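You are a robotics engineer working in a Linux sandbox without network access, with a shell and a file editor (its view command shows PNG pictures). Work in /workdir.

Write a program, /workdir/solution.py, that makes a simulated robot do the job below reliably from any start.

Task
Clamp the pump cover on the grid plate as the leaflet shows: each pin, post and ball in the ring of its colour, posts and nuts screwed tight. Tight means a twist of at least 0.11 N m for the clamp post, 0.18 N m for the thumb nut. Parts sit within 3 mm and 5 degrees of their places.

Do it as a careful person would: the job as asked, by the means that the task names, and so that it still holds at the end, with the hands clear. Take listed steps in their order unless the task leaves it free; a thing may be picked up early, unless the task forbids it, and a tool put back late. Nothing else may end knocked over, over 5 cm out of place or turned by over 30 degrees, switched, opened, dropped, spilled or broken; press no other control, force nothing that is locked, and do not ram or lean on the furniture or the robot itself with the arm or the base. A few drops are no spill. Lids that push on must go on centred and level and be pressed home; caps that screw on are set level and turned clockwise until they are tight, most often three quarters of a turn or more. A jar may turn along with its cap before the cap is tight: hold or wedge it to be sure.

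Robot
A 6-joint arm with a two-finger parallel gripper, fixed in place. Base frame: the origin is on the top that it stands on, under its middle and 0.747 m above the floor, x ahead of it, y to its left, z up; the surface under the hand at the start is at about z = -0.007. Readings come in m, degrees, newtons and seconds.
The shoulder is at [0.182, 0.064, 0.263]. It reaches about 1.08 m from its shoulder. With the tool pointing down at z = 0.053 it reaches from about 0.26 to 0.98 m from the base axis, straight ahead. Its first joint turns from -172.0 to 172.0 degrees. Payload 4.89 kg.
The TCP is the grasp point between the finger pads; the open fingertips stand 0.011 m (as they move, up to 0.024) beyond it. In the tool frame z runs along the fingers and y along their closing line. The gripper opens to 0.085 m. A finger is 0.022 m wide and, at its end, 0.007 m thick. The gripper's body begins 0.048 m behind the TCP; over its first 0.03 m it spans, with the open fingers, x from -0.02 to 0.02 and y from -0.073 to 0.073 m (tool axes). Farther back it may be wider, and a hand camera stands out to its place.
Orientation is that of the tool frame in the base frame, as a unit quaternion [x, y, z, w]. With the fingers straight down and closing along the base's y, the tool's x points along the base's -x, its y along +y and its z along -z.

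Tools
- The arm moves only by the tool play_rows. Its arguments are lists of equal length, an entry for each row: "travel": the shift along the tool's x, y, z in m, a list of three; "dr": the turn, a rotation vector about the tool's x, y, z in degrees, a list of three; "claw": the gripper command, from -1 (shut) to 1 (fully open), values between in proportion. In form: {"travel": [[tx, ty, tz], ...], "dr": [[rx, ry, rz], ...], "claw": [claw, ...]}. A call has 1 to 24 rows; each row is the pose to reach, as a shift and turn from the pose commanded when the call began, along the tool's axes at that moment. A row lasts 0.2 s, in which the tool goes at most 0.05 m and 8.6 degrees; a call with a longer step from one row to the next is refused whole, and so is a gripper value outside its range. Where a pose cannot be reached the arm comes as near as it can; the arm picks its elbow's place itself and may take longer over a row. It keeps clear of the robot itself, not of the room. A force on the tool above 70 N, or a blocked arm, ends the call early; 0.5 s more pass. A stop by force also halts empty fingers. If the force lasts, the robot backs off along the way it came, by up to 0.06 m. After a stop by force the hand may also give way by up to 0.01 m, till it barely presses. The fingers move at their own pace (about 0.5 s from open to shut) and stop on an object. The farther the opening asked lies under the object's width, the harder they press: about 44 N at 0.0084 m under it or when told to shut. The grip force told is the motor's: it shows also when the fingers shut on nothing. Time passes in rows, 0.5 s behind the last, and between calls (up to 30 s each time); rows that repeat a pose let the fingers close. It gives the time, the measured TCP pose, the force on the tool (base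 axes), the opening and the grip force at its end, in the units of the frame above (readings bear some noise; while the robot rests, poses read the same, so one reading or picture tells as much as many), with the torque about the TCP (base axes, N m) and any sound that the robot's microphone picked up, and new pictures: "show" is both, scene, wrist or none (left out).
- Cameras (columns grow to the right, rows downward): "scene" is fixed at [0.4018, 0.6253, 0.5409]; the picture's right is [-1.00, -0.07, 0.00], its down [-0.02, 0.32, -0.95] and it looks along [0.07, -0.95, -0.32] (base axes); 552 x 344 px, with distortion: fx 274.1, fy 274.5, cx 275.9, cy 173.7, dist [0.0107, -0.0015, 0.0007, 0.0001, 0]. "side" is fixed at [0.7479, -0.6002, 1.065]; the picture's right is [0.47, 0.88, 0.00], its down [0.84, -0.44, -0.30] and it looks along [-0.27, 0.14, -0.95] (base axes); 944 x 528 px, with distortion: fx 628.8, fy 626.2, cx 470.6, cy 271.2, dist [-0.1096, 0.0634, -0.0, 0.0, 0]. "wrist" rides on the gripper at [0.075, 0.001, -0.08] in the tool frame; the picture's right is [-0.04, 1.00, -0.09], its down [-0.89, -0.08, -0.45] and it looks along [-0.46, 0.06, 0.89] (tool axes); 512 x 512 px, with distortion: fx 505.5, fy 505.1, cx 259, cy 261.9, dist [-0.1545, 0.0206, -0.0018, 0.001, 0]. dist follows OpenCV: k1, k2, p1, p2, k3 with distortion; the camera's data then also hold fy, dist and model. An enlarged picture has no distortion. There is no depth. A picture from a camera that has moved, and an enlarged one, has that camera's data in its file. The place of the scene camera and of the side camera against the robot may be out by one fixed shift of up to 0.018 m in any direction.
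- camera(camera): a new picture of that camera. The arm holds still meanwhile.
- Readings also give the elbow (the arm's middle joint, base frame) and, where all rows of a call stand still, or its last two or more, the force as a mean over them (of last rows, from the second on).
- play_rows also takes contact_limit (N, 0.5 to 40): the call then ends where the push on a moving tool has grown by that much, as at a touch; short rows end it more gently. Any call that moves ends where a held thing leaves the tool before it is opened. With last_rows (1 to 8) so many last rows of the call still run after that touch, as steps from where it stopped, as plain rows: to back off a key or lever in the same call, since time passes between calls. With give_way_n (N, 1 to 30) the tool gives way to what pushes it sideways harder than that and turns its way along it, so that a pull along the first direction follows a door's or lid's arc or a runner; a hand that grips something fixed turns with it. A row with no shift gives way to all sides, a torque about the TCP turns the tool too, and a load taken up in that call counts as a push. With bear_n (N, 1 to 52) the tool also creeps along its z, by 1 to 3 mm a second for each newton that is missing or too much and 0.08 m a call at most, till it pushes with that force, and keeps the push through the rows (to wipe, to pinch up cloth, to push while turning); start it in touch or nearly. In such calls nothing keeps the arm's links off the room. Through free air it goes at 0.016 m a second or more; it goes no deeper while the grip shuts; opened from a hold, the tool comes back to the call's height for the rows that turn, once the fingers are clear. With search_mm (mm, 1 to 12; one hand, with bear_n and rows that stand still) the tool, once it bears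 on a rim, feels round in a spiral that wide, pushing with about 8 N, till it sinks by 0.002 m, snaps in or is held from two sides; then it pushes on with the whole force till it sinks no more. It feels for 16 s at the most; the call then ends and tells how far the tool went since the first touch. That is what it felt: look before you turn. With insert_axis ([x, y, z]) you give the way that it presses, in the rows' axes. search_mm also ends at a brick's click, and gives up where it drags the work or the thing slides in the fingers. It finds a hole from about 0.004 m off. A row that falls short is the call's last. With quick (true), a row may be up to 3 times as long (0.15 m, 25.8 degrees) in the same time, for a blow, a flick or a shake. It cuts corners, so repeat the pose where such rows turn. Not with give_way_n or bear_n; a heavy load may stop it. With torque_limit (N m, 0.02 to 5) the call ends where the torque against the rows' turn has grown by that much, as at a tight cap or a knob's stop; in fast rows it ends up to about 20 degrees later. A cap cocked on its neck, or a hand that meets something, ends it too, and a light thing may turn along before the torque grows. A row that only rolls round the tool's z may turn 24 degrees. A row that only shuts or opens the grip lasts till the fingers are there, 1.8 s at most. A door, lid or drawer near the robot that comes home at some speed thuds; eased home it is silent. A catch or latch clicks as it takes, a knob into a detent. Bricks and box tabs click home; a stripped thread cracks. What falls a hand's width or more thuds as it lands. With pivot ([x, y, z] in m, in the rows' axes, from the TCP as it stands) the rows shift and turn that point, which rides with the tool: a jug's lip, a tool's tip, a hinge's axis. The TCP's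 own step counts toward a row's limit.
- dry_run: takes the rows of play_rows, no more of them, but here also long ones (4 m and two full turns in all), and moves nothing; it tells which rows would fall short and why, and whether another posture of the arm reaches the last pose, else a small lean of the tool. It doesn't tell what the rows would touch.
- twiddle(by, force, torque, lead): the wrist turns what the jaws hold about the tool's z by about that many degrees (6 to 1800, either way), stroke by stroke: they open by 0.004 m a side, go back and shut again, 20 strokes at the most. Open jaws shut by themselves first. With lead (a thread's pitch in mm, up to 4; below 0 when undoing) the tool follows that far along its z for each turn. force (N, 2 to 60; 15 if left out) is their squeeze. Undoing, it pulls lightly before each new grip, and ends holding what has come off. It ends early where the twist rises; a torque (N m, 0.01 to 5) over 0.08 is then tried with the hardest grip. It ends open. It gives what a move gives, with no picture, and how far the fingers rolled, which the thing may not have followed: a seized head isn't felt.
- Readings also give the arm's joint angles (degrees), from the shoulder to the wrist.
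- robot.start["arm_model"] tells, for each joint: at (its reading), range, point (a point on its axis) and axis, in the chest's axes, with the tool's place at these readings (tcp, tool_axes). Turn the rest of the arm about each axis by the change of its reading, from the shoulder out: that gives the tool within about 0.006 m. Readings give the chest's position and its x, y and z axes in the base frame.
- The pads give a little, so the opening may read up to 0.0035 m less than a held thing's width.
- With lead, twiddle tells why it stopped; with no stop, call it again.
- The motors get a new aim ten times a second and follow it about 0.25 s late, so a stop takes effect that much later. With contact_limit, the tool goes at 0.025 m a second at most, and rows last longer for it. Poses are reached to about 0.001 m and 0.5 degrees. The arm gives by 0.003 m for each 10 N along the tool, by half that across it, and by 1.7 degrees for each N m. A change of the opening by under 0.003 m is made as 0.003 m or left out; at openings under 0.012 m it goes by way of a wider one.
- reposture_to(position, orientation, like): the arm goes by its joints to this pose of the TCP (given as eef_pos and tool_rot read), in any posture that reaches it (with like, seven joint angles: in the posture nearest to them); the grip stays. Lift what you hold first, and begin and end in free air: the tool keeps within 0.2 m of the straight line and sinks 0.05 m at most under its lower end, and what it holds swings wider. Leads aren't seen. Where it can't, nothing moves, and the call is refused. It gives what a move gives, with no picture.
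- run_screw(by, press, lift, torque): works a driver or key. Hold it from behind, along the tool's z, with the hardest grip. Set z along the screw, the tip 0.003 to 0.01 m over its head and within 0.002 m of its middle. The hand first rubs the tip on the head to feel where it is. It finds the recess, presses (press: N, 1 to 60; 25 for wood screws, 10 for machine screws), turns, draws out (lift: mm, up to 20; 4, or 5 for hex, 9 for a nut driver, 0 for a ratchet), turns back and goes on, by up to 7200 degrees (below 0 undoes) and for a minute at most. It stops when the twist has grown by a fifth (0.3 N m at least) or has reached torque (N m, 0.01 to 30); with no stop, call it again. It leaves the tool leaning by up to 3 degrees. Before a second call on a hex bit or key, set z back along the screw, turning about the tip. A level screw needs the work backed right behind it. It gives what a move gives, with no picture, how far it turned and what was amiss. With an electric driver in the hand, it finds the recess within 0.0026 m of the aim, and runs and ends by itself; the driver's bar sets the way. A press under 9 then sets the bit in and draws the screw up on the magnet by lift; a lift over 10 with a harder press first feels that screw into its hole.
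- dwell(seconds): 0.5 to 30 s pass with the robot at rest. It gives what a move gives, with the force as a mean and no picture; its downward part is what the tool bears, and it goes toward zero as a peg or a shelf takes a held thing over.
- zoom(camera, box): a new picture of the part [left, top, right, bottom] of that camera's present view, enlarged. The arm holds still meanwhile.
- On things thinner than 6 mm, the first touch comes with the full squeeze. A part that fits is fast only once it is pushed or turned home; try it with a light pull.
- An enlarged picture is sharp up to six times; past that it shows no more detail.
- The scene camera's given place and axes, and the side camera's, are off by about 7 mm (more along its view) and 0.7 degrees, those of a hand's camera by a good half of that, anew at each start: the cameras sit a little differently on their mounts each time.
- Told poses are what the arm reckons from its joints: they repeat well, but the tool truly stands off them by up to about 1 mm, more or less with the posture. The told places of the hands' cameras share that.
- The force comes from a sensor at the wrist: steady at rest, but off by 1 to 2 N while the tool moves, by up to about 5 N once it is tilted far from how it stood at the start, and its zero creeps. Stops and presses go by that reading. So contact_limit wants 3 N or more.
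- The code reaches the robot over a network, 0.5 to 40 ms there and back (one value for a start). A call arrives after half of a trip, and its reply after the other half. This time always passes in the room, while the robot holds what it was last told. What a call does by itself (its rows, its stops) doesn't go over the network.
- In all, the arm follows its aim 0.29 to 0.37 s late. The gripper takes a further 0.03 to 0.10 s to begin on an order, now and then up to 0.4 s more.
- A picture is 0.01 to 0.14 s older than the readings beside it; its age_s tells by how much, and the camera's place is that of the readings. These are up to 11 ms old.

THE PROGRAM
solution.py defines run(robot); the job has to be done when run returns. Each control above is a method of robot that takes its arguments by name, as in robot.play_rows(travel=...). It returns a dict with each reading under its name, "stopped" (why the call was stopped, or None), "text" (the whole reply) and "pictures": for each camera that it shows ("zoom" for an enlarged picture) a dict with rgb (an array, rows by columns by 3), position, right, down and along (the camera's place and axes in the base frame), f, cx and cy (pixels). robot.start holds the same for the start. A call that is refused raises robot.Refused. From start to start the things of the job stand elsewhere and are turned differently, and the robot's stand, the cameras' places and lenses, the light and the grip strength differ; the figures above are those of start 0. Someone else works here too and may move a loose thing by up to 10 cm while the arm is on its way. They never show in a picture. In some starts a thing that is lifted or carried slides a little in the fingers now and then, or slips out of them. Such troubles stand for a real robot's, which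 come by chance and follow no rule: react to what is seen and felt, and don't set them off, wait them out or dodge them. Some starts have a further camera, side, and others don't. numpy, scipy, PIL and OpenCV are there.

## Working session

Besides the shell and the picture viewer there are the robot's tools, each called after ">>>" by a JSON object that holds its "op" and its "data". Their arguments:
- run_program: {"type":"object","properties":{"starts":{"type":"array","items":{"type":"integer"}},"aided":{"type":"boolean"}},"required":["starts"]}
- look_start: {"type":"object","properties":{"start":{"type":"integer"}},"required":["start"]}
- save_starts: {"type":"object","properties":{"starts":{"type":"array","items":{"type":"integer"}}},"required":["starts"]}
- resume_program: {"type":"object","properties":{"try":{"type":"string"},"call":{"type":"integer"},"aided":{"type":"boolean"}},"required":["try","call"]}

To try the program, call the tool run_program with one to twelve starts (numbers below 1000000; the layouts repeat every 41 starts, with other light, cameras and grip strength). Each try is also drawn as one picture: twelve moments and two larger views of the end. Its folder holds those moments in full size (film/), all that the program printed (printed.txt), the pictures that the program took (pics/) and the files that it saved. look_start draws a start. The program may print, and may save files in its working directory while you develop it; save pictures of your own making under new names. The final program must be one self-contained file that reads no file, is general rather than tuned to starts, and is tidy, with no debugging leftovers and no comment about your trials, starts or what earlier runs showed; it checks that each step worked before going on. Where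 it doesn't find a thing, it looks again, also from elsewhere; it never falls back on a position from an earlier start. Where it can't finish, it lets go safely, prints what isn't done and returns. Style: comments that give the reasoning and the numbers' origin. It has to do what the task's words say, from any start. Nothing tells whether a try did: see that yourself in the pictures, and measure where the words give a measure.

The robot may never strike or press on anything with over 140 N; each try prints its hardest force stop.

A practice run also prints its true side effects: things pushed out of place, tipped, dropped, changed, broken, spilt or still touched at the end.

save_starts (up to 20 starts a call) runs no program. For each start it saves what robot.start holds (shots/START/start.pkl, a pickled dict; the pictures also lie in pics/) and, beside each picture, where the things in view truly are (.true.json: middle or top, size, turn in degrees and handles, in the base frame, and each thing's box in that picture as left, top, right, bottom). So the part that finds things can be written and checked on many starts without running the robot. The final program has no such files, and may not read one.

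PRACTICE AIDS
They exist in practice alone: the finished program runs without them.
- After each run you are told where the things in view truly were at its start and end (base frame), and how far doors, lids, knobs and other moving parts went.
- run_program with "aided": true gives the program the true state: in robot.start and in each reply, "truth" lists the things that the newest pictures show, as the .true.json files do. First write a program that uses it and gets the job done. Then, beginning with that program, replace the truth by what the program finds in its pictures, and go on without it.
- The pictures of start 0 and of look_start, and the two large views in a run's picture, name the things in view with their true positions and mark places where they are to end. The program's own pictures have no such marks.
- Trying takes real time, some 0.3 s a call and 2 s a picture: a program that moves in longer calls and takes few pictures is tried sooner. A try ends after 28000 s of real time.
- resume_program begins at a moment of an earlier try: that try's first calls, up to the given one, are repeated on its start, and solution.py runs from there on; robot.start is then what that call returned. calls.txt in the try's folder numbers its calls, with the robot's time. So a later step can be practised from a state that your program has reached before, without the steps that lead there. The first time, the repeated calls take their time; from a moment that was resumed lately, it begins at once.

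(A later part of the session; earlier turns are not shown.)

```bash
cd /workdir && ls && wc -l src/*.py
```

```text
build.py
dev.py
ed.py
exp10.py
exp5.py
exp6.py
exp7.py
exp8.py
exp9.py
lg.sh
lib.py
mont.py
old
pics
runs
shots
solution.py
src
start0
t1.py
t2.py
t3.py
t4.py
t5.py
t6.py
t7.py
truth.py
ut.py
view
yaws.sh
   120 src/a_head.py
   171 src/b_arm.py
   101 src/c_view.py
   163 src/d_plate.py
   197 src/e_shapes.py
   118 src/f_fit.py
   124 src/g_room.py
   248 src/h_find.py
   256 src/i_bench.py
   157 src/j_grip.py
   436 src/k_job.py
  2091 total
```

```bash
cd /workdir && cat src/k_job.py
```

```text
# ------------------------------------------------------------------- the job

# Thread pitch in mm, and the twist in N m that the task calls tight.
Thread = collections.namedtuple("Thread", "pitch tight")
THREADS = {"red post": Thread(1.5, 0.11), "green post": Thread(1.5, 0.11), "nut": Thread(1.25, 0.18)}
FIRM = 0.26  # the twist aimed at: well over both, and about what the pads can pass on
# How high above its seat, in mm, each part first meets its hole, pin or stud.
LEAD_IN = {"red post": 8, "green post": 8, "ball": 11, "rest pin": 11, "locating pin": 11,
           "cover": 10, "clamp arm": 18, "nut": 8}
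PUSH_FITS = ("ball", "rest pin", "locating pin")
GIVE = 0.3 * MM  # how far the arm yields to each newton along the tool


def leaflet_steps(plate):
    """Each part in its seat, in the leaflet's order, placed by the rings as they are on this plate."""
    def seat(kind, point, height=0, yaw=0.0):
        return Thing(kind, pose(point + height * MM * plate.scale * UP) @ turn("z", yaw), plate.scale)

    rings = {colour: plate.holes[holes] for colour, holes in plate.rings.items()}
    (red,), (green,), (white,), (yellow,) = (rings[colour] for colour in ("red", "green", "white", "yellow"))
    middle, along = rings["blue"].mean(0), rings["blue"][1] - rings["blue"][0]
    along *= np.sign(np.cross(along, yellow - middle)[2])  # the cover's wide side lies on the rest pin
    return [seat("green post", green), seat("red post", red),
            seat("ball", white), seat("rest pin", yellow), *(seat("locating pin", hole) for hole in rings["blue"]),
            seat("cover", middle, 22, bearing(along)),
            *(seat("clamp arm", post, 34, bearing(middle - post)) for post in (green, red)),
            *(seat("nut", post, 44) for post in (green, red))]


def misfit(part, seat):
    """How far a part is from its seat: sideways, upward, and turned (degrees)."""
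    offset = part.point() - seat.point()
    twist = 0.0 if part.kind in ROUND else abs(wrapped(bearing(part.frame[:3, 0]) - bearing(seat.frame[:3, 0])))
    return length(offset[:2]), offset[2], max(twist, angle_between(part.axis, UP))


class Hand:
    """Takes hold of parts, carries them and lets them go."""

    def __init__(self, bench):
        self.bench, self.arm = bench, bench.arm
        self.load = None  # the part held, posed in the tool frame
        self.width = self.gap = 0.0
        self.tare = np.zeros(3)

    def holds(self):
        """The pads give, so a held part reads up to 3.5 mm narrower than it is."""
        return -4 * MM < self.arm.opening - self.width < 2.5 * MM

    def check_hold(self):
        if not self.holds():
            kind, self.load = self.load.kind, None
            raise Setback(f"the {kind} is not in the fingers")

    def hover_over(self, part, tool, gap):
        """Bring the open fingers above a part, and see where exactly it is from there."""
        arm = self.arm
        arm.gap = self.gap = gap
        tips = apply(tool, hand_balls(round(gap, 3))[:, :3])[:, 2].min()
        if not self.bench.travel(raised(tool, max(part.skeleton[:, 2].max() - tips, 15 * MM) + 4 * MM)):
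            raise Setback(f"no way to the {part.kind}")
        view = arm.close_up(part.surroundings(8 * MM))
        seen = refine(part, [view], 3 * MM, (3 * MM, 3 * MM, 1e-6, 1e-5, 1e-5, 0.1), others=self.bench.others(part))
        snap('hover', [view], [seen]); dbg(' hover', tell(seen), (seen.middle - part.middle) * 1000)  #DEV
        if seen.support < PRESENT:
            self.bench.lose(part)
        return seen

    def lower_onto(self, tool):
        """Go down to a grip in two stages; the second makes up for what the first one missed."""
        arm = self.arm
        arm.move(raised(tool, arm.tool[2, 3] - tool[2, 3] - 2 * MM))
        if arm.move(raised(tool, 4 * MM), 4 * MM, contact_limit=5):
            arm.move(tool, 1.5 * MM, contact_limit=5)
        dbg(' lowered', (arm.tool - tool)[:3, 3] * 1000)  #DEV
        if length((arm.tool - tool)[:3, 3]) > 2.5 * MM:
            raise Setback("the fingers met something on their way down")

    def pick(self, part, transfer):
        arm, grip = self.arm, transfer.grip
        self.bench.failed_grips.append(grip.tool)  # until it has held
        seen = self.hover_over(part, grip.tool, transfer.gap)
        if part.kind in ROUND and abs(part.axis[2]) > 0.99:  # it has no turn to follow
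            seen = part.at(moved(part.frame, seen.point() - part.point()))
        self.lower_onto(seen.frame @ inverse(part.frame) @ grip.tool)
        arm.set_gap(max(grip.width - 11 * MM, SHUT))  # the full squeeze, yet jaws that miss stop before they wedge
        self.bench.loose.remove(part)
        # The jaws centre the part and square it up; along the pads it stays where it lay.
        planned = inverse(grip.tool) @ part.frame
        offset = apply(inverse(arm.tool), seen.middle) - part.at(planned).middle
        self.load, self.width = part.at(moved(planned, offset * (1, 0, 1))), grip.width
        dbg(' gripped', arm.opening, grip.width, arm.reading['grasp_force'])  #DEV
        self.check_hold()
        if not arm.move(raised(arm.tool, 10 * MM), 3 * MM, contact_limit=20):
            self.load = None
            raise Setback(f"the {part.kind} did not come up at a light pull")
        self.bench.failed_grips.pop()
        under = TRAVEL_ROOM - clearance(as_balls(seen.skeleton), SLAB[None])
        if under > 0:  # the robot's slab overhangs the table, so draw the part out before lifting it
            arm.move(moved(arm.tool, 2 * under * heading(bearing(seen.middle))), 5 * MM, contact_limit=10)

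    def carry(self, target, height):
        goal = raised(target.frame, height) @ inverse(self.load.frame)
        arrived = self.bench.travel(goal, self.load.skeleton[::3])
        self.check_hold()
        if not arrived:
            raise Setback(f"no way for the {target.kind}")
        self.tare = self.arm.force

    def look_at_load(self):
        """See how the part sits in the fingers: between the pads it can slide and swivel."""
        arm, load = self.arm, self.load
        view = arm.close_up(apply(arm.tool, load.surroundings(10 * MM)))
        part = load.at(view.tool @ load.frame)
        sight, closing = unit(part.middle - view.eye), view.tool[:3, 1]
        axes = np.column_stack([np.cross(closing, sight), closing, sight])
        # One picture tells the distance poorly, so that is left as known unless the part has slid.
        fit = refine(part, [view], 1.5 * MM, (2 * MM, 0.3 * MM, 0.2 * MM, 0.003, 0.02, 0.003), axes)
        if fit.support < LIKELY or length(fit.middle - part.middle) > 1.2 * MM:
            pads = view.tool @ shift(z=finger_reach(self.width) - 8 * MM)
            slid = [part.at(pads @ shift(x * MM, 0, z * MM) @ turn("y", swivel) @ inverse(pads) @ part.frame)
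                    for x in range(-6, 7, 2) for z in range(-4, 11, 2) for swivel in range(-24, 25, 6)]
            slid.sort(key=lambda guess: -support(guess, [view], within=1.0 * MM))
            fits = [refine(guess, [view], 2 * MM, (3 * MM, 0.3 * MM, 3 * MM, 0.003, 0.15, 0.003), axes)
                    for guess in [fit] + slid[:5]]
            dbg(' slid?', fit.support, [f.support for f in fits])  #DEV
            fit = max(fits, key=lambda other: other.support)
        self.load = load.at(inverse(view.tool) @ fit.frame)
        snap('hand', [view], [fit]); dbg(' in hand', (self.load.middle - load.middle) * 1000, rotation_vector(self.load.frame[:3, :3] @ load.frame[:3, :3].T), fit.support)  #DEV
        if fit.support < PRESENT:
            raise Setback(f"the {load.kind} has shifted too far in the fingers")

    def height_over(self, target):
        return (self.arm.tool @ self.load.frame)[2, 3] - target.frame[2, 3]

    def bring_down(self, target, lead_in):
        """Carry the part over the target and lower it until it touches something."""
        arm = self.arm
        self.carry(target, lead_in + 15 * MM)
        self.look_at_load()
        tool = target.frame @ inverse(self.load.frame)
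        if self.bench.space().room(tool, self.width, leeway=1) < -MM:
            raise Setback(f"as the {target.kind} now sits in the fingers, they have no room")
        for height in (6 * MM, 2.5 * MM):
            arm.move(raised(tool, lead_in + height), 4 * MM, rest=1)
        dbg(' over', (arm.tool - tool)[:3, 3] * 1000)  #DEV
        arm.move(raised(arm.tool, -self.height_over(target) - 4 * MM), 1 * MM, contact_limit=4)
        dbg(' touched', (arm.tool - tool)[:3, 3] * 1000)  #DEV
        self.check_hold()

    def ease(self):
        """Take the push off, so that the hand doesn't spring forward when it opens."""
        self.arm.stand()
        for _ in range(3):
            push = (self.arm.force - self.tare) @ self.arm.tool[:3, :3]
            dbg(' push', push)  #DEV
            if length(push) < 5:
                break
            self.arm.move(self.arm.tool @ pose(GIVE * push * (0.5, 0.5, 0.9)), 2 * MM, rest=2)

    def insert(self, target, push):
        """Set the part into its hole or onto its pins; a threaded one is left at its thread's start."""
        arm, lead_in = self.arm, LEAD_IN[target.kind] * MM * target.scale
        self.bring_down(target, lead_in)
        if self.height_over(target) > 2 * MM:
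            arm.stand(8, bear_n=8, search_mm=3, insert_axis=(-arm.tool[2, :3]).tolist())
            dbg(' searched', ((arm.tool @ self.load.frame) - target.frame)[:3, 3] * 1000)  #DEV
        if target.kind not in THREADS:
            if self.height_over(target) > lead_in - 2 * MM:
                raise Setback(f"the {target.kind} did not find its seat")
            if target.kind in PUSH_FITS or self.height_over(target) > 2 * MM:
                depth = max(self.height_over(target), 0) + push * GIVE
                arm.move(raised(arm.tool, -depth), 1 * MM, contact_limit=push)
                dbg(' pressed', ((arm.tool @ self.load.frame) - target.frame)[:3, 3] * 1000)  #DEV
        self.ease()

    def tighten(self):
        """Turn what is between the jaws clockwise, step by step; returns the greatest twist felt.

        This has to come last, since twiddle ends by rolling back a few degrees.
        """
        arm = self.arm
        start = arm.tool @ turn("z", min(0, 100 - arm.kinematics.solve(arm.tool).angles[5]))  # room to roll
        arm.move(start)
        zero, twist = arm.twist, 0.0
        arm.set_gap(SHUT)
        # A strong grip gains 0.3 N m in a degree, so the first steps are half of one. A weak grip
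        # slips, and bites best once in each 30 degrees of the knurl.
        for roll in np.geomspace(8.5, 48, 30) - 8:
            arm.move(start @ turn("z", roll))
            twist = max(twist, arm.twist - zero)
            if twist > FIRM:
                break
        dbg(' tightened', roll, twist, arm.reading['joint angles'][-1], arm.reading['grasp_force'])  #DEV
        return twist

    def let_go(self):
        self.load = None
        self.arm.set_gap(max(self.gap, self.arm.opening + 4 * MM))
        self.withdraw()

    def withdraw(self):
        self.arm.move(raised(self.arm.tool, 55 * MM), 12 * MM)

    def park(self, target):
        self.bring_down(target, 0.0)
        self.ease()
        self.let_go()
        self.bench.loose.append(target)

    def drag(self, part):
        """Draw a part that no grip reaches toward the open, with the shut fingers' tips on its top."""
        arm, bench = self.arm, self.bench
        fences = np.array(bench.screens + fences_of(bench.others(part)))
        way = max(circle(24), key=lambda way: clearance(as_balls(part.skeleton + 10 * MM * way), fences))
        body = part.hulls[0]
        top = shift(*body.mean(0)[:2], body[:, 2].max())
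        tools = [top @ turn("z", bearing(way) + yaw) @ turn("y", 180 + lean) @ shift(z=-finger_reach(SHUT))
                 for lean in (0, -15, 15) for yaw in (0, 180, 90, 270)]
        tools = [tool for tool in tools if bench.space().room(raised(tool, 5 * MM), SHUT) > 0]
        arm.set_gap(SHUT)
        if not tools or not bench.travel(raised(tools[0], 15 * MM)):
            raise Setback(f"the {part.kind} is out of reach")
        arm.move(raised(tools[0], -3 * MM), 1 * MM, contact_limit=4)
        arm.move(moved(arm.tool, 18 * MM * way), 2 * MM, contact_limit=12)  # a round part rolls half as far
        self.withdraw()

    def slide_leaflet(self, sheet, way):
        """Pinch the leaflet's board by its top edge, and slide its stand this way over the table."""
        arm = self.arm
        along = unit(sheet.far - sheet.near)
        axes = np.column_stack([along, np.cross(sheet.down, along), sheet.down])
        tool = pose((sheet.near + sheet.far) / 2 + BORDER * sheet.down, axes)
        arm.gap = self.gap = 45 * MM  # ample, as the camera may not be calibrated yet
        if not (self.bench.travel(tool @ shift(z=-0.16)) and arm.move(tool, 8 * MM, contact_limit=5)):
            raise Setback("the leaflet's edge could not be reached")
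        arm.set_gap(SHUT)
        slid = arm.opening > 1 * MM and arm.move(moved(tool, way), 8 * MM, contact_limit=10)
        self.bench.leaflet_shift += (arm.tool - tool)[:3, 3] * (1, 1, 0)
        arm.set_gap(self.gap)
        arm.move(arm.tool @ shift(z=-0.16), 15 * MM)
        if not slid:
            raise Setback("the leaflet did not come along")

    def free(self):
        """After a setback: lay down what is still held, and get clear of the table."""
        if self.load is not None and self.holds():
            self.withdraw()
            places = parking_places(self.bench, self.load.at(self.arm.tool @ self.load.frame))
            space = self.bench.space(2 * MM)
            for target, _ in sorted(places, key=lambda place: place[1]):
                if space.room(raised(target.frame @ inverse(self.load.frame), 2 * MM), self.gap) > 0:
                    with contextlib.suppress(Setback):
                        self.carry(target, 25 * MM)
                        self.arm.move(raised(self.arm.tool, -30 * MM), 1.5 * MM, contact_limit=4)
                    break
        self.let_go()


class Fitter:
    """Works through the leaflet's steps, checking each before the next."""

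    ATTEMPTS = 7

    def __init__(self, robot):
        self.arm = Arm(robot)
        self.bench = Bench(self.arm)
        self.hand = Hand(self.bench)

    def clear_shoulder(self):
        """Slide the leaflet along its length if the shoulder would shove it on the way to the work."""
        sheet, column = self.bench.leaflet_by_shoulder(), self.arm.kinematics.shoulder
        if sheet and length((sheet.near - column)[:2]) < SHOULDER_SWEEP:
            ways = np.arange(0, 0.5, 5 * MM)[:, None] * unit(sheet.far - sheet.near)
            way = next(way for way in ways if length((sheet.near + way - column)[:2]) > SHOULDER_SWEEP + 20 * MM)
            dbg('leaflet aside', way)  #DEV
            self.hand.slide_leaflet(sheet, way)

    def return_leaflet(self):
        """Slide the leaflet back to where it stood."""
        if length(self.bench.leaflet_shift) > 10 * MM:
            sheet = self.bench.leaflet_by_shoulder()
            if sheet is None:
                raise Setback("the leaflet, which has to be put back, was not found")
            self.hand.slide_leaflet(sheet, -self.bench.leaflet_shift)

    def move_aside(self, part, cares=(ROOMY, SNUG, TIGHT), seat=None):
        """Lay a part down where it has room, and from where it can go on to its seat; tells if it could."""
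        def leads_on(target):
            after = copy.copy(self.bench)
            after.loose = [target if thing is part else thing for thing in after.loose]
            return seat is None or plan_transfer(after, target, seat_targets(seat), SNUG) is not None

        places = parking_places(self.bench, part)
        for care in cares:
            transfer = plan_transfer(self.bench, part, places, care, makeshift=True, suits=leads_on)
            if transfer:
                dbg('aside', tell(part), '->', tell(transfer.target), care, tilt_of(transfer.grip.tool))  #DEV
                self.hand.pick(part, transfer)
                self.hand.park(transfer.target)
                return True
        return False

    def dislodge(self, part):
        """Get a part that is hemmed in a step nearer to being gripped."""
        bench = self.bench
        neighbours = [other for other in bench.loose if other is not part and other.kind != "holder"
                      and other.distance(part.skeleton).min() < 0.05]
        if not (self.move_aside(part) or any(self.move_aside(bench.measure(other)) for other in neighbours)):
            dbg('drag', tell(part))  #DEV
            self.hand.drag(part)

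    def make_room(self, seat, part):
        """Move loose parts off the seat, and out of the circle that the fingers sweep in screwing."""
        bench = self.bench
        sweep = screwing_grips(seat) if seat.kind in THREADS else []
        for other in [thing for thing in bench.loose if thing is not part and thing.kind != "holder"]:
            space = bench.space(5 * MM, [other])
            if (clearance(as_balls(seat.skeleton), np.array(fences_of([other]))) < 3 * MM
                    or any(-np.inf < space.room(grip.tool, grip.width + 12 * MM) < 2 * MM for grip in sweep)):
                other = bench.measure(other)
                if not self.move_aside(other):
                    self.dislodge(other)
                    raise Setback(f"the {other.kind} is still in the way")

    def fetch(self, seat):
        """Pick up a part for this seat, if need be by way of a better place; returns its target."""
        bench = self.bench
        targets = seat_targets(seat)
        for _ in range(4):
            parts = [thing for thing in bench.loose if thing.kind == seat.kind]
            if not parts:
                raise Setback(f"no {seat.kind} was found")
            part = min(parts, key=lambda thing: length(thing.middle - seat.middle))
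            self.make_room(seat, part)
            part = bench.measure(part)
            for cares in ((ROOMY, SNUG), (TIGHT,)):
                transfers = (plan_transfer(bench, part, targets, care) for care in cares)
                transfer = next(filter(None, transfers), None)
                if transfer:
                    dbg('fetch', tell(part), 'gap', transfer.gap - transfer.grip.width, 'tilt', tilt_of(transfer.grip.tool), 'cost', transfer.grip.cost)  #DEV
                    self.hand.pick(part, transfer)
                    return transfer.target
                if self.move_aside(part, cares, seat):
                    break
            else:
                self.dislodge(part)
        raise Setback(f"the {seat.kind} cannot be gripped where it lies")

    def screw(self, seat, part):
        """Run a post or nut down onto its seat and tighten it; tells whether it is tight."""
        arm, hand, thread = self.arm, self.hand, THREADS[seat.kind]
        grip = min(screwing_grips(part), key=lambda grip: abs(arm.kinematics.solve(grip.tool).angles[5]))
        seen = hand.hover_over(part, grip.tool, grip.width + 10 * MM)
        hand.lower_onto(moved(grip.tool, seen.point() - part.point()))
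        lead = thread.pitch * seat.scale
        left = 360 * (max(misfit(part, seat)[1], 0) / (lead * MM) + 2)  # two turns spare, for the thread to catch
        while left > 30:
            reply = arm.twiddle(min(left, 1080), 1.2 * thread.tight, lead)
            left -= max(reply.get("fingers rolled", 0), 150)
            if reply["stopped"]:
                break
        twist = hand.tighten()
        hand.let_go()
        return twist > thread.tight + 0.03  # the wrist's sensor is off by a few hundredths

    def bring(self, seat, attempt):
        """Put a part on this seat, unless one is already caught in the thread there; returns it."""
        bench, hand = self.bench, self.hand
        for part in bench.loose:
            aside, height, _ = misfit(part, seat)
            if part.kind == seat.kind and seat.kind in THREADS and aside < 2 * MM and height < 5 * MM:
                return part
        hand.insert(self.fetch(seat), push=min(20 + 5 * attempt, 40))
        bench.loose.append(seat.at(raised(seat.frame, hand.height_over(seat))))
        hand.let_go()
        return bench.loose[-1]

    def fit(self, seat, attempt):
        bench = self.bench
        bench.take_stock()
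        dbg(f"=== {seat.kind} attempt {attempt} at {self.arm.reading['time_s']:.0f}s, real {time.time() - T0:.0f}s")  #DEV
        part = self.bring(seat, attempt)
        for _ in range(3):
            tight = seat.kind not in THREADS or self.screw(seat, part)
            bench.loose[bench.loose.index(part)] = part = bench.inspect(seat, part)
            aside, height, turned = misfit(part, seat)
            centred = aside < 2 * MM and turned < 2.5
            if centred and tight and height < 2 * MM:
                bench.loose.remove(part)
                bench.fitted.append(seat)
                return
            if not centred or seat.kind not in THREADS:
                break
        raise Setback(f"the {seat.kind} does not sit right")

    def persist(self, step):
        """Try a step until it works, freeing the hand after each setback."""
        for attempt in range(self.ATTEMPTS):
            try:
                return step(attempt)
            except Setback as trouble:
                print(f"Setback: {trouble}.")
                dbg('SETBACK', trouble)  #DEV
                self.hand.free()
        raise Setback(f"the same step failed {self.ATTEMPTS} times")

    def work(self):
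        bench = self.bench
        self.arm.rise(HIGH)
        self.persist(lambda attempt: self.clear_shoulder())
        self.persist(lambda attempt: bench.set_up())
        for seat in leaflet_steps(bench.plate):
            self.persist(functools.partial(self.fit, seat))
        # Tightening the nuts may have dragged these along, and the hand has worked close to the ball.
        for seat in bench.fitted:
            if seat.kind in ("ball", "cover", "clamp arm"):
                aside, height, turned = misfit(bench.inspect(seat, seat), seat)
                if max(aside, height) > 3 * MM or turned > 5:
                    raise Setback(f"the {seat.kind} has moved off its place")
        print("The cover is clamped.")

    def tidy_up(self):
        self.persist(lambda attempt: self.return_leaflet())
        self.arm.rise(HIGH)


def run(robot):
    fitter = Fitter(robot)
    for stage in (fitter.work, fitter.tidy_up):
        try:
            stage()
        except (Setback, robot.Refused) as trouble:
            left = collections.Counter(KIT[:-1]) - collections.Counter(seat.kind for seat in fitter.bench.fitted)
            print(f"Not done: {trouble}. Still to be fitted: {', '.join(left.elements()) or 'nothing'}.")
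            fitter.hand.free()
```

```bash
cd /workdir && cat src/i_bench.py
```

```text
# ------------------------------------------------------------- the bench's map

KIT = ["red post", "green post", "ball", "rest pin", "locating pin", "locating pin", "cover",
       "clamp arm", "clamp arm", "nut", "nut", "holder"]
PRESENT = 0.45  # the support below which a part is not where it was thought to be


class Bench:
    """What is known of the things on the table, and the looking that keeps it true."""

    def __init__(self, arm):
        self.arm = arm
        self.plate = None
        self.screens = [SLAB]  # fences round what is tall enough to block the view
        self.loose, self.fitted = [], []
        self.ground = []  # points known to be on the table
        self.unexplained = []  # spots where something shows that is no part of the kit
        self.failed_grips = []
        self.leaflet_shift = np.zeros(3)  # how far the hand has slid it from its place

    def others(self, thing=None):
        """All that is known, but for this thing."""
        return [self.plate.body, *(other for other in self.loose + self.fitted if other is not thing)]

    def space(self, margin=0.0, things=None, gripped=()):
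        """The room round these things, by default all. The jaws may reach a little under what they grip."""
        if self.plate is None:
            return Space(self.arm.kinematics, 0.0, self.screens)
        fences = fences_of(self.others() if things is None else things, margin) + fences_of(gripped, -2 * MM)
        return Space(self.arm.kinematics, self.plate.table, self.screens + fences)

    def missing(self):
        known = collections.Counter(thing.kind for thing in self.loose + self.fitted)
        return list(collections.Counter(KIT) - known)

    def travel(self, goal, load=None):
        """Take the tool to the goal round all that is known; tells whether it got there."""
        route = self.space().route(self.arm.tool, goal, max(self.arm.gap, self.arm.opening), load)
        return bool(route) and self.arm.follow(route + [goal] * 2)

    def face(self, target, height=HIGH, side=None, lean=0, suits=lambda sight: True):
        """Aim the camera at a target, along a line of sight that suits; tells whether it could.

        `side` is the hand's turn from facing away from the base, `lean` its tilt toward the
        base; both are wishes, and give way to what is in reach and in clear sight.
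        """
        arm, space = self.arm, self.space()
        arm.gap = FULL_OPENING
        yaw = bearing(-arm.tool[:3, 0]) if side is None else bearing(target) + side
        changes = itertools.product(range(-165, 181, 15), range(-30, 31, 10), np.arange(height, HIGH + MM, 0.07))
        tries = 0
        for swing, tip, level in sorted(changes, key=lambda c: abs(c[0]) / 25 + abs(c[1]) / 10 + c[2] / 0.02):
            tool = shift(z=level) @ turn("z", yaw + swing) @ turn("y", 180 + lean + tip)
            camera = arm.view_from(tool)
            tool = moved(tool, target - camera.on_level(camera.centre * (1, 0.85), target[2]))
            eye = arm.view_from(tool).eye
            sight = as_balls(np.linspace(target + 0.04 * unit(eye - target), eye, 30), 0.02)
            if (angle_between(eye - target, UP) > 60 or clearance(sight, np.array(self.screens)) < 0
                    or not suits(unit(target - eye)) or space.room(tool, FULL_OPENING) < 2 * TRAVEL_ROOM
                    or space.upper_arm_room(tool) < 0):
                continue
            if self.travel(tool):
                return True
            tries += 1
            if tries == 6:
                break
        dbg('cannot face', target, tries)  #DEV
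        return False

    def close_ups(self, points, height=None):
        """Enlarged pictures of these points from two sides, by default from about 0.2 m."""
        target = points.mean(0)
        height = height or target[2] + 0.11
        if not self.face(target, height):
            raise Setback("no clear view")
        views = [self.arm.close_up(points)]
        # A part's long edges tell its height only between views that differ across them.
        first, lengthwise = unit(target - views[0].eye), np.linalg.svd(points - target, full_matrices=False)[2][0]
        if (self.face(target, height, suits=lambda sight: length(np.cross(sight - first, lengthwise)) > 0.45)
                or self.face(target, height, suits=lambda sight: length(sight - first) > 0.45)):
            views.append(self.arm.close_up(points))
        return views

    def leaflet_by_shoulder(self):
        """The leaflet, if it stands ahead of the robot's column; sought with the shoulder turned out of its way."""
        arm, views = self.arm, []
        arm.gap = FULL_OPENING
        plane = pose(arm.kinematics.shoulder * (1, 1, 0)) @ turn("z", -10) @ shift(y=arm.kinematics.side_step)
        for reach in np.arange(0.65, 0.29, -0.07):
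            if self.travel(plane @ shift(reach, 0, HIGH + 0.08) @ turn("z", 160) @ turn("y", 180)):
                views.append(arm.picture())
        keep(f"scout{int(arm.reading['time_s'])}", views)  #DEV
        sheet = find_sheet(views, 0.0, lambda points: (points[:, 0] > 0.1) & (abs(points[:, 1]) < 0.35))
        return sheet if sheet and sheet.near[2] > 0.2 else None  # the shoulder passes over what is lower

    def find_plate(self):
        for radius, turned in itertools.product((0.6, 0.85, 0.4), (-25, -50, 0, -75, 25, 50, -100, 75)):
            if not self.face(radius * heading(turned), side=0):
                continue
            plate, holes = guess_plate(self.arm.picture())
            for lean in (10, -5):  # a plate seen in part is misplaced, so centre on it and look again
                if holes < 15 or not self.face(plate.middle, side=0, lean=lean):
                    break
                view = self.arm.picture()
                plate, holes = guess_plate(view)
                if holes < 31:  # a grid that is out by a row or a column has 30 at most
                    continue
                plate.rings = read_rings(view, plate)
                if plate.rings:
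                    self.plate = plate
                    return
        raise Setback("the grid plate was not found")

    def find_leaflet(self):
        """The leaflet stands along one of the plate's long sides, most likely the yellow ring's."""
        plate = self.plate
        likely = np.sign(GRID[plate.rings["yellow"][0], 1] + 0.5)
        for (count, lean), side in itertools.product(((4, -30), (7, -10)), (likely, -likely)):
            views = []
            for x in np.linspace(-0.2, 0.2, count):
                target = apply(plate.frame, (x, side * 0.33, 0.15))
                if self.face(target, side=bearing(side * plate.frame[:3, 1]) - bearing(target), lean=lean):
                    views.append(self.arm.picture())
            planes = leaflet_fence(views, plate, side)
            if planes is not None:
                self.screens.append(planes)
                return views, side
        raise Setback("the leaflet's stand was not found, so the arm cannot keep clear of it")

    def calibrate(self):
        """Measure the plate, and the camera's seat on the hand, from views that differ in every way."""
        plate, sightings = self.plate, []
        mount, miss = np.eye(4), np.inf
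        for height, side, lean in [(0.3, 0, 20), (0.2, 0, -15), (0.16, 70, 0), (0.3, 150, 0), (0.16, -70, 0),
                                   (0.11, 0, 10), (0.25, -140, 10), (0.2, 35, 20), (0.2, -35, -20), (0.25, 110, -10)]:
            if len(sightings) == 6 or not self.face(plate.middle, height, side, lean):
                continue
            view = self.arm.close_up(plate.around_holes(15 * MM).reshape(-1, 3))
            holes, pixels = hole_pixels(view, plate, 12 * MM)
            if len(holes) >= 12:
                sightings.append((view, holes, pixels))
            if len(sightings) >= 2:
                plate, mount, miss = adjust(plate, sightings)
        dbg('calib', [len(s[1]) for s in sightings], plate.middle, bearing(plate.frame[:3, 0]), plate.scale, miss)  #DEV
        if len(sightings) < 4 or miss > 0.15 * MM:
            raise Setback("the plate's holes could not be measured")
        plate.rings, self.plate = self.plate.rings, plate
        self.arm.mount_error = self.arm.mount_error @ mount
        return mount

    def set_up(self):
        self.plate, self.screens = None, [SLAB]
        self.find_plate()
        views, side = self.find_leaflet()
        mount = self.calibrate()
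        for view in views:
            view.frame = view.frame @ mount
        truer = leaflet_fence(views, self.plate, side)
        self.screens[1] = self.screens[1] if truer is None else truer
        self.ground = list(self.plate.body.hulls[0])

    def survey(self, side, spread):
        """Picture the table; drop what is no longer at its place, and examine what is new."""
        plate, views = self.plate, []
        for y, xs in ((-0.13, np.linspace(-0.36, 0.36, 5)), (0.13, np.linspace(0.36, -0.36, 5))):
            for x in xs:
                if self.face(apply(plate.frame, (spread * x, spread * y, 0)), side=side):
                    views.append(self.arm.picture())
        if len(views) < 3:
            return
        survey = Survey(views, plate, self.screens)
        keep(f"survey{int(self.arm.reading['time_s'])}", dict(views=views, plate=plate, screens=self.screens))  #DEV
        shown = [(thing, survey.best_views(thing.middle)) for thing in self.loose]
        self.loose = [thing for thing, pair in shown
                      if not pair or refine(thing, pair, others=self.others(thing)).support > LIKELY]
        tried = self.unexplained = []
        while self.missing() and len(tried) < 30:
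            # The survey cannot see what has fallen onto the fitted parts, so look there early on.
            spots = list(survey.spots(self.loose + self.fitted))
            spots[6:6] = [np.append(thing.middle[:2], plate.middle[2]) for thing in self.fitted]
            spots = [spot for spot in spots if all(length(spot - other) > 15 * MM for other in tried)]
            if not spots:
                break
            thing = self.examine(spots[0], survey)
            dbg('spot', spots[0], thing and tell(thing), DBG.get('all'))  #DEV
            if thing is None:
                tried.append(spots[0])
            else:
                self.loose.append(thing)
                self.ground.append(thing.middle)

    def examine(self, spot, survey):
        kinds = self.missing()
        if "holder" in kinds:  # large and only an obstacle, so the survey's own pictures will do
            kinds.remove("holder")
            views = survey.best_views(spot)
            holder = hunt("holder", [0], views, spot, self.plate, self.others(), UPRIGHT) if views else None
            # The plate's corners and holes can pass for it, too.
            if holder and holder.support > SURE and self.plate.body.distance(holder.middle) > 0.03:
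                return holder.resting(holder.middle, self.plate.table)
        try:
            views = self.close_ups(spot + circle(12) * 0.07, HIGH) if kinds else None
        except Setback:
            return None
        keep(f"spot{int(self.arm.reading['time_s'])}", dict(views=views, spot=spot))  #DEV
        return self.seek(kinds, views, spot, self.others()) if views else None

    def seek(self, kinds, views, spot, others):
        """A part of these kinds at the spot: on the table or the plate, or else on what is fitted there."""
        level = self.plate.middle[2]
        tops = [thing.skeleton[:, 2].max() for thing in self.fitted
                if thing in others and length((thing.middle - spot)[:2]) < 0.06]
        levels = np.arange(level, max(tops, default=level) + 5 * MM, 20 * MM)
        found = (identify(kinds, views, np.append(spot[:2], z), self.plate, others) for z in levels)
        return next(filter(None, found), None)

    def take_stock(self):
        """Find all of the kit; what is hidden from one side is sought from another, and farther out."""
        for side, spread in ((0, 1.0), (120, 1.3), (-120, 0.8)):
            if set(self.missing()) - {"holder"}:
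                self.survey(side, spread)

    def lose(self, part):
        self.loose = [thing for thing in self.loose if thing is not part]
        raise Setback(f"the {part.kind} is no longer where it was")

    def measure(self, part):
        """A loose part's exact pose from a fresh, close look, entered in the map."""
        views, others = self.close_ups(part.surroundings(12 * MM)), self.others(part)
        fit = refine(part, views, 3 * MM, others=others)
        if fit.support < SURE or not plausible(fit, views, others):
            fit = self.seek([part.kind], views, part.middle, others)
        snap('measure', views, [fit] if fit else [])  #DEV
        if fit is None:
            self.lose(part)
        dbg('measured', tell(fit), (fit.middle - part.middle) * 1000)  #DEV
        self.loose[self.loose.index(part)] = part = fit.trued()
        return part

    def inspect(self, seat, known):
        """The part on this seat, `known` in the map, measured against the holes round it."""
        views = [anchored(view, self.plate) for view in self.close_ups(seat.surroundings(28 * MM))]
        others = self.others(known)
        part, *proud = (refine(seat.at(raised(seat.frame, height * MM)), views, spread=UPRIGHT, others=others)
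                        for height in (0, 4, 8))
        for rival in proud:
            if rival.support > part.support + 0.05:
                part = rival
        if part.support < SURE:
            askew = self.seek([seat.kind], views, seat.middle, others)
            if askew and askew.support > part.support + 0.1:
                part = askew
        snap('seat', views, [part], others); dbg('inspect', tell(part), (part.point() - seat.point()) * 1000, misfit(part, seat)[2])  #DEV
        if part.support < LIKELY:
            raise Setback(f"the {seat.kind} is not on its seat")
        return part
```

```bash
cd /workdir && ls runs/031_start22 | head -20; grep -n "inspect" runs/031_start22/log.txt; grep -n "LIKELY\|SURE" src/*.py | head -30
```

```text
calls.txt
film
film.png
log.txt
o001.pkl
o001_measure.jpg
o002.pkl
o002_hover.jpg
o003.pkl
o003_hand.jpg
o004.pkl
o004_hover.jpg
o005.pkl
o005_seat.jpg
o006.pkl
o006_measure.jpg
o007.pkl
o007_hover.jpg
o008.pkl
o008_hand.jpg
40:inspect #5 green post o=[ 748.7 -212.8    9.9] tilt=0.0 yaw=0.0 sup=0.78 [0.0073 0.0599 0.288 ] 0.0
64:inspect #10 red post o=[ 575.1 -250.1    9.9] tilt=0.0 yaw=0.0 sup=0.79 [0.065  0.0918 0.3102] 0.0
83:inspect #14 ball o=[ 732.7 -276.7   10. ] tilt=0.0 yaw=0.0 sup=0.63 [0.4634 0.2308 0.4128] 0.0
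102:inspect #18 rest pin o=[ 655.3 -202.4    9.7] tilt=0.0 yaw=-0.0 sup=0.95 [-0.3364  0.165   0.1388] 0.0
123:inspect #22 locating pin o=[ 633.  -237.4    9.8] tilt=0.0 yaw=-0.0 sup=0.93 [0.0331 0.3094 0.2046] 0.0
142:inspect #26 locating pin o=[ 690.8 -225.     9.7] tilt=0.0 yaw=0.0 sup=0.90 [-0.0037  0.3154  0.1747] 0.0
157:inspect #30 cover o=[ 661.3 -231.8   31.2] tilt=0.0 yaw=12.0 sup=0.83 [-0.6471 -0.2988 -0.0631] 0.11775850114747755
190:inspect #38 clamp arm o=[ 749.  -212.9   43.6] tilt=0.0 yaw=-166.5 sup=0.82 [ 0.2577 -0.1153  0.4968] 1.3802563484485972
209:inspect #42 clamp arm o=[ 575.5 -249.4   43.7] tilt=0.0 yaw=16.6 sup=0.85 [0.4593 0.7948 0.5491] 4.486687643633161
225:inspect #46 clamp arm o=[ 574.9 -249.3   43.9] tilt=0.0 yaw=12.8 sup=0.79 [-0.1834  0.8889  0.7542] 0.6231268473368345
250:inspect #51 nut o=[ 749.  -213.    53.5] tilt=0.0 yaw=-0.0 sup=0.76 [ 0.2431 -0.1818  0.5297] 0.0
275:inspect #56 nut o=[ 575.2 -250.6   53.5] tilt=0.0 yaw=-0.0 sup=0.78 [ 0.0898 -0.3843  0.4851] 0.0
276:inspect #57 ball o=[ 732.5 -276.7   10.5] tilt=0.0 yaw=0.0 sup=0.51 [0.2604 0.2651 0.8928] 0.0
src/h_find.py:213:SURE, LIKELY = 0.68, 0.52
src/h_find.py:245:        if best and best.support > SURE:
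src/h_find.py:248:    return best if best and best.support > LIKELY else None
src/i_bench.py:175:                      if not pair or refine(thing, pair, others=self.others(thing)).support > LIKELY]
src/i_bench.py:199:            if holder and holder.support > SURE and self.plate.body.distance(holder.middle) > 0.03:
src/i_bench.py:231:        if fit.support < SURE or not plausible(fit, views, others):
src/i_bench.py:249:        if part.support < SURE:
src/i_bench.py:254:        if part.support < LIKELY:
src/k_job.py:119:        if fit.support < LIKELY or length(fit.middle - part.middle) > 1.2 * MM:
```

View /workdir/runs/031_start22/o057_seat.jpg

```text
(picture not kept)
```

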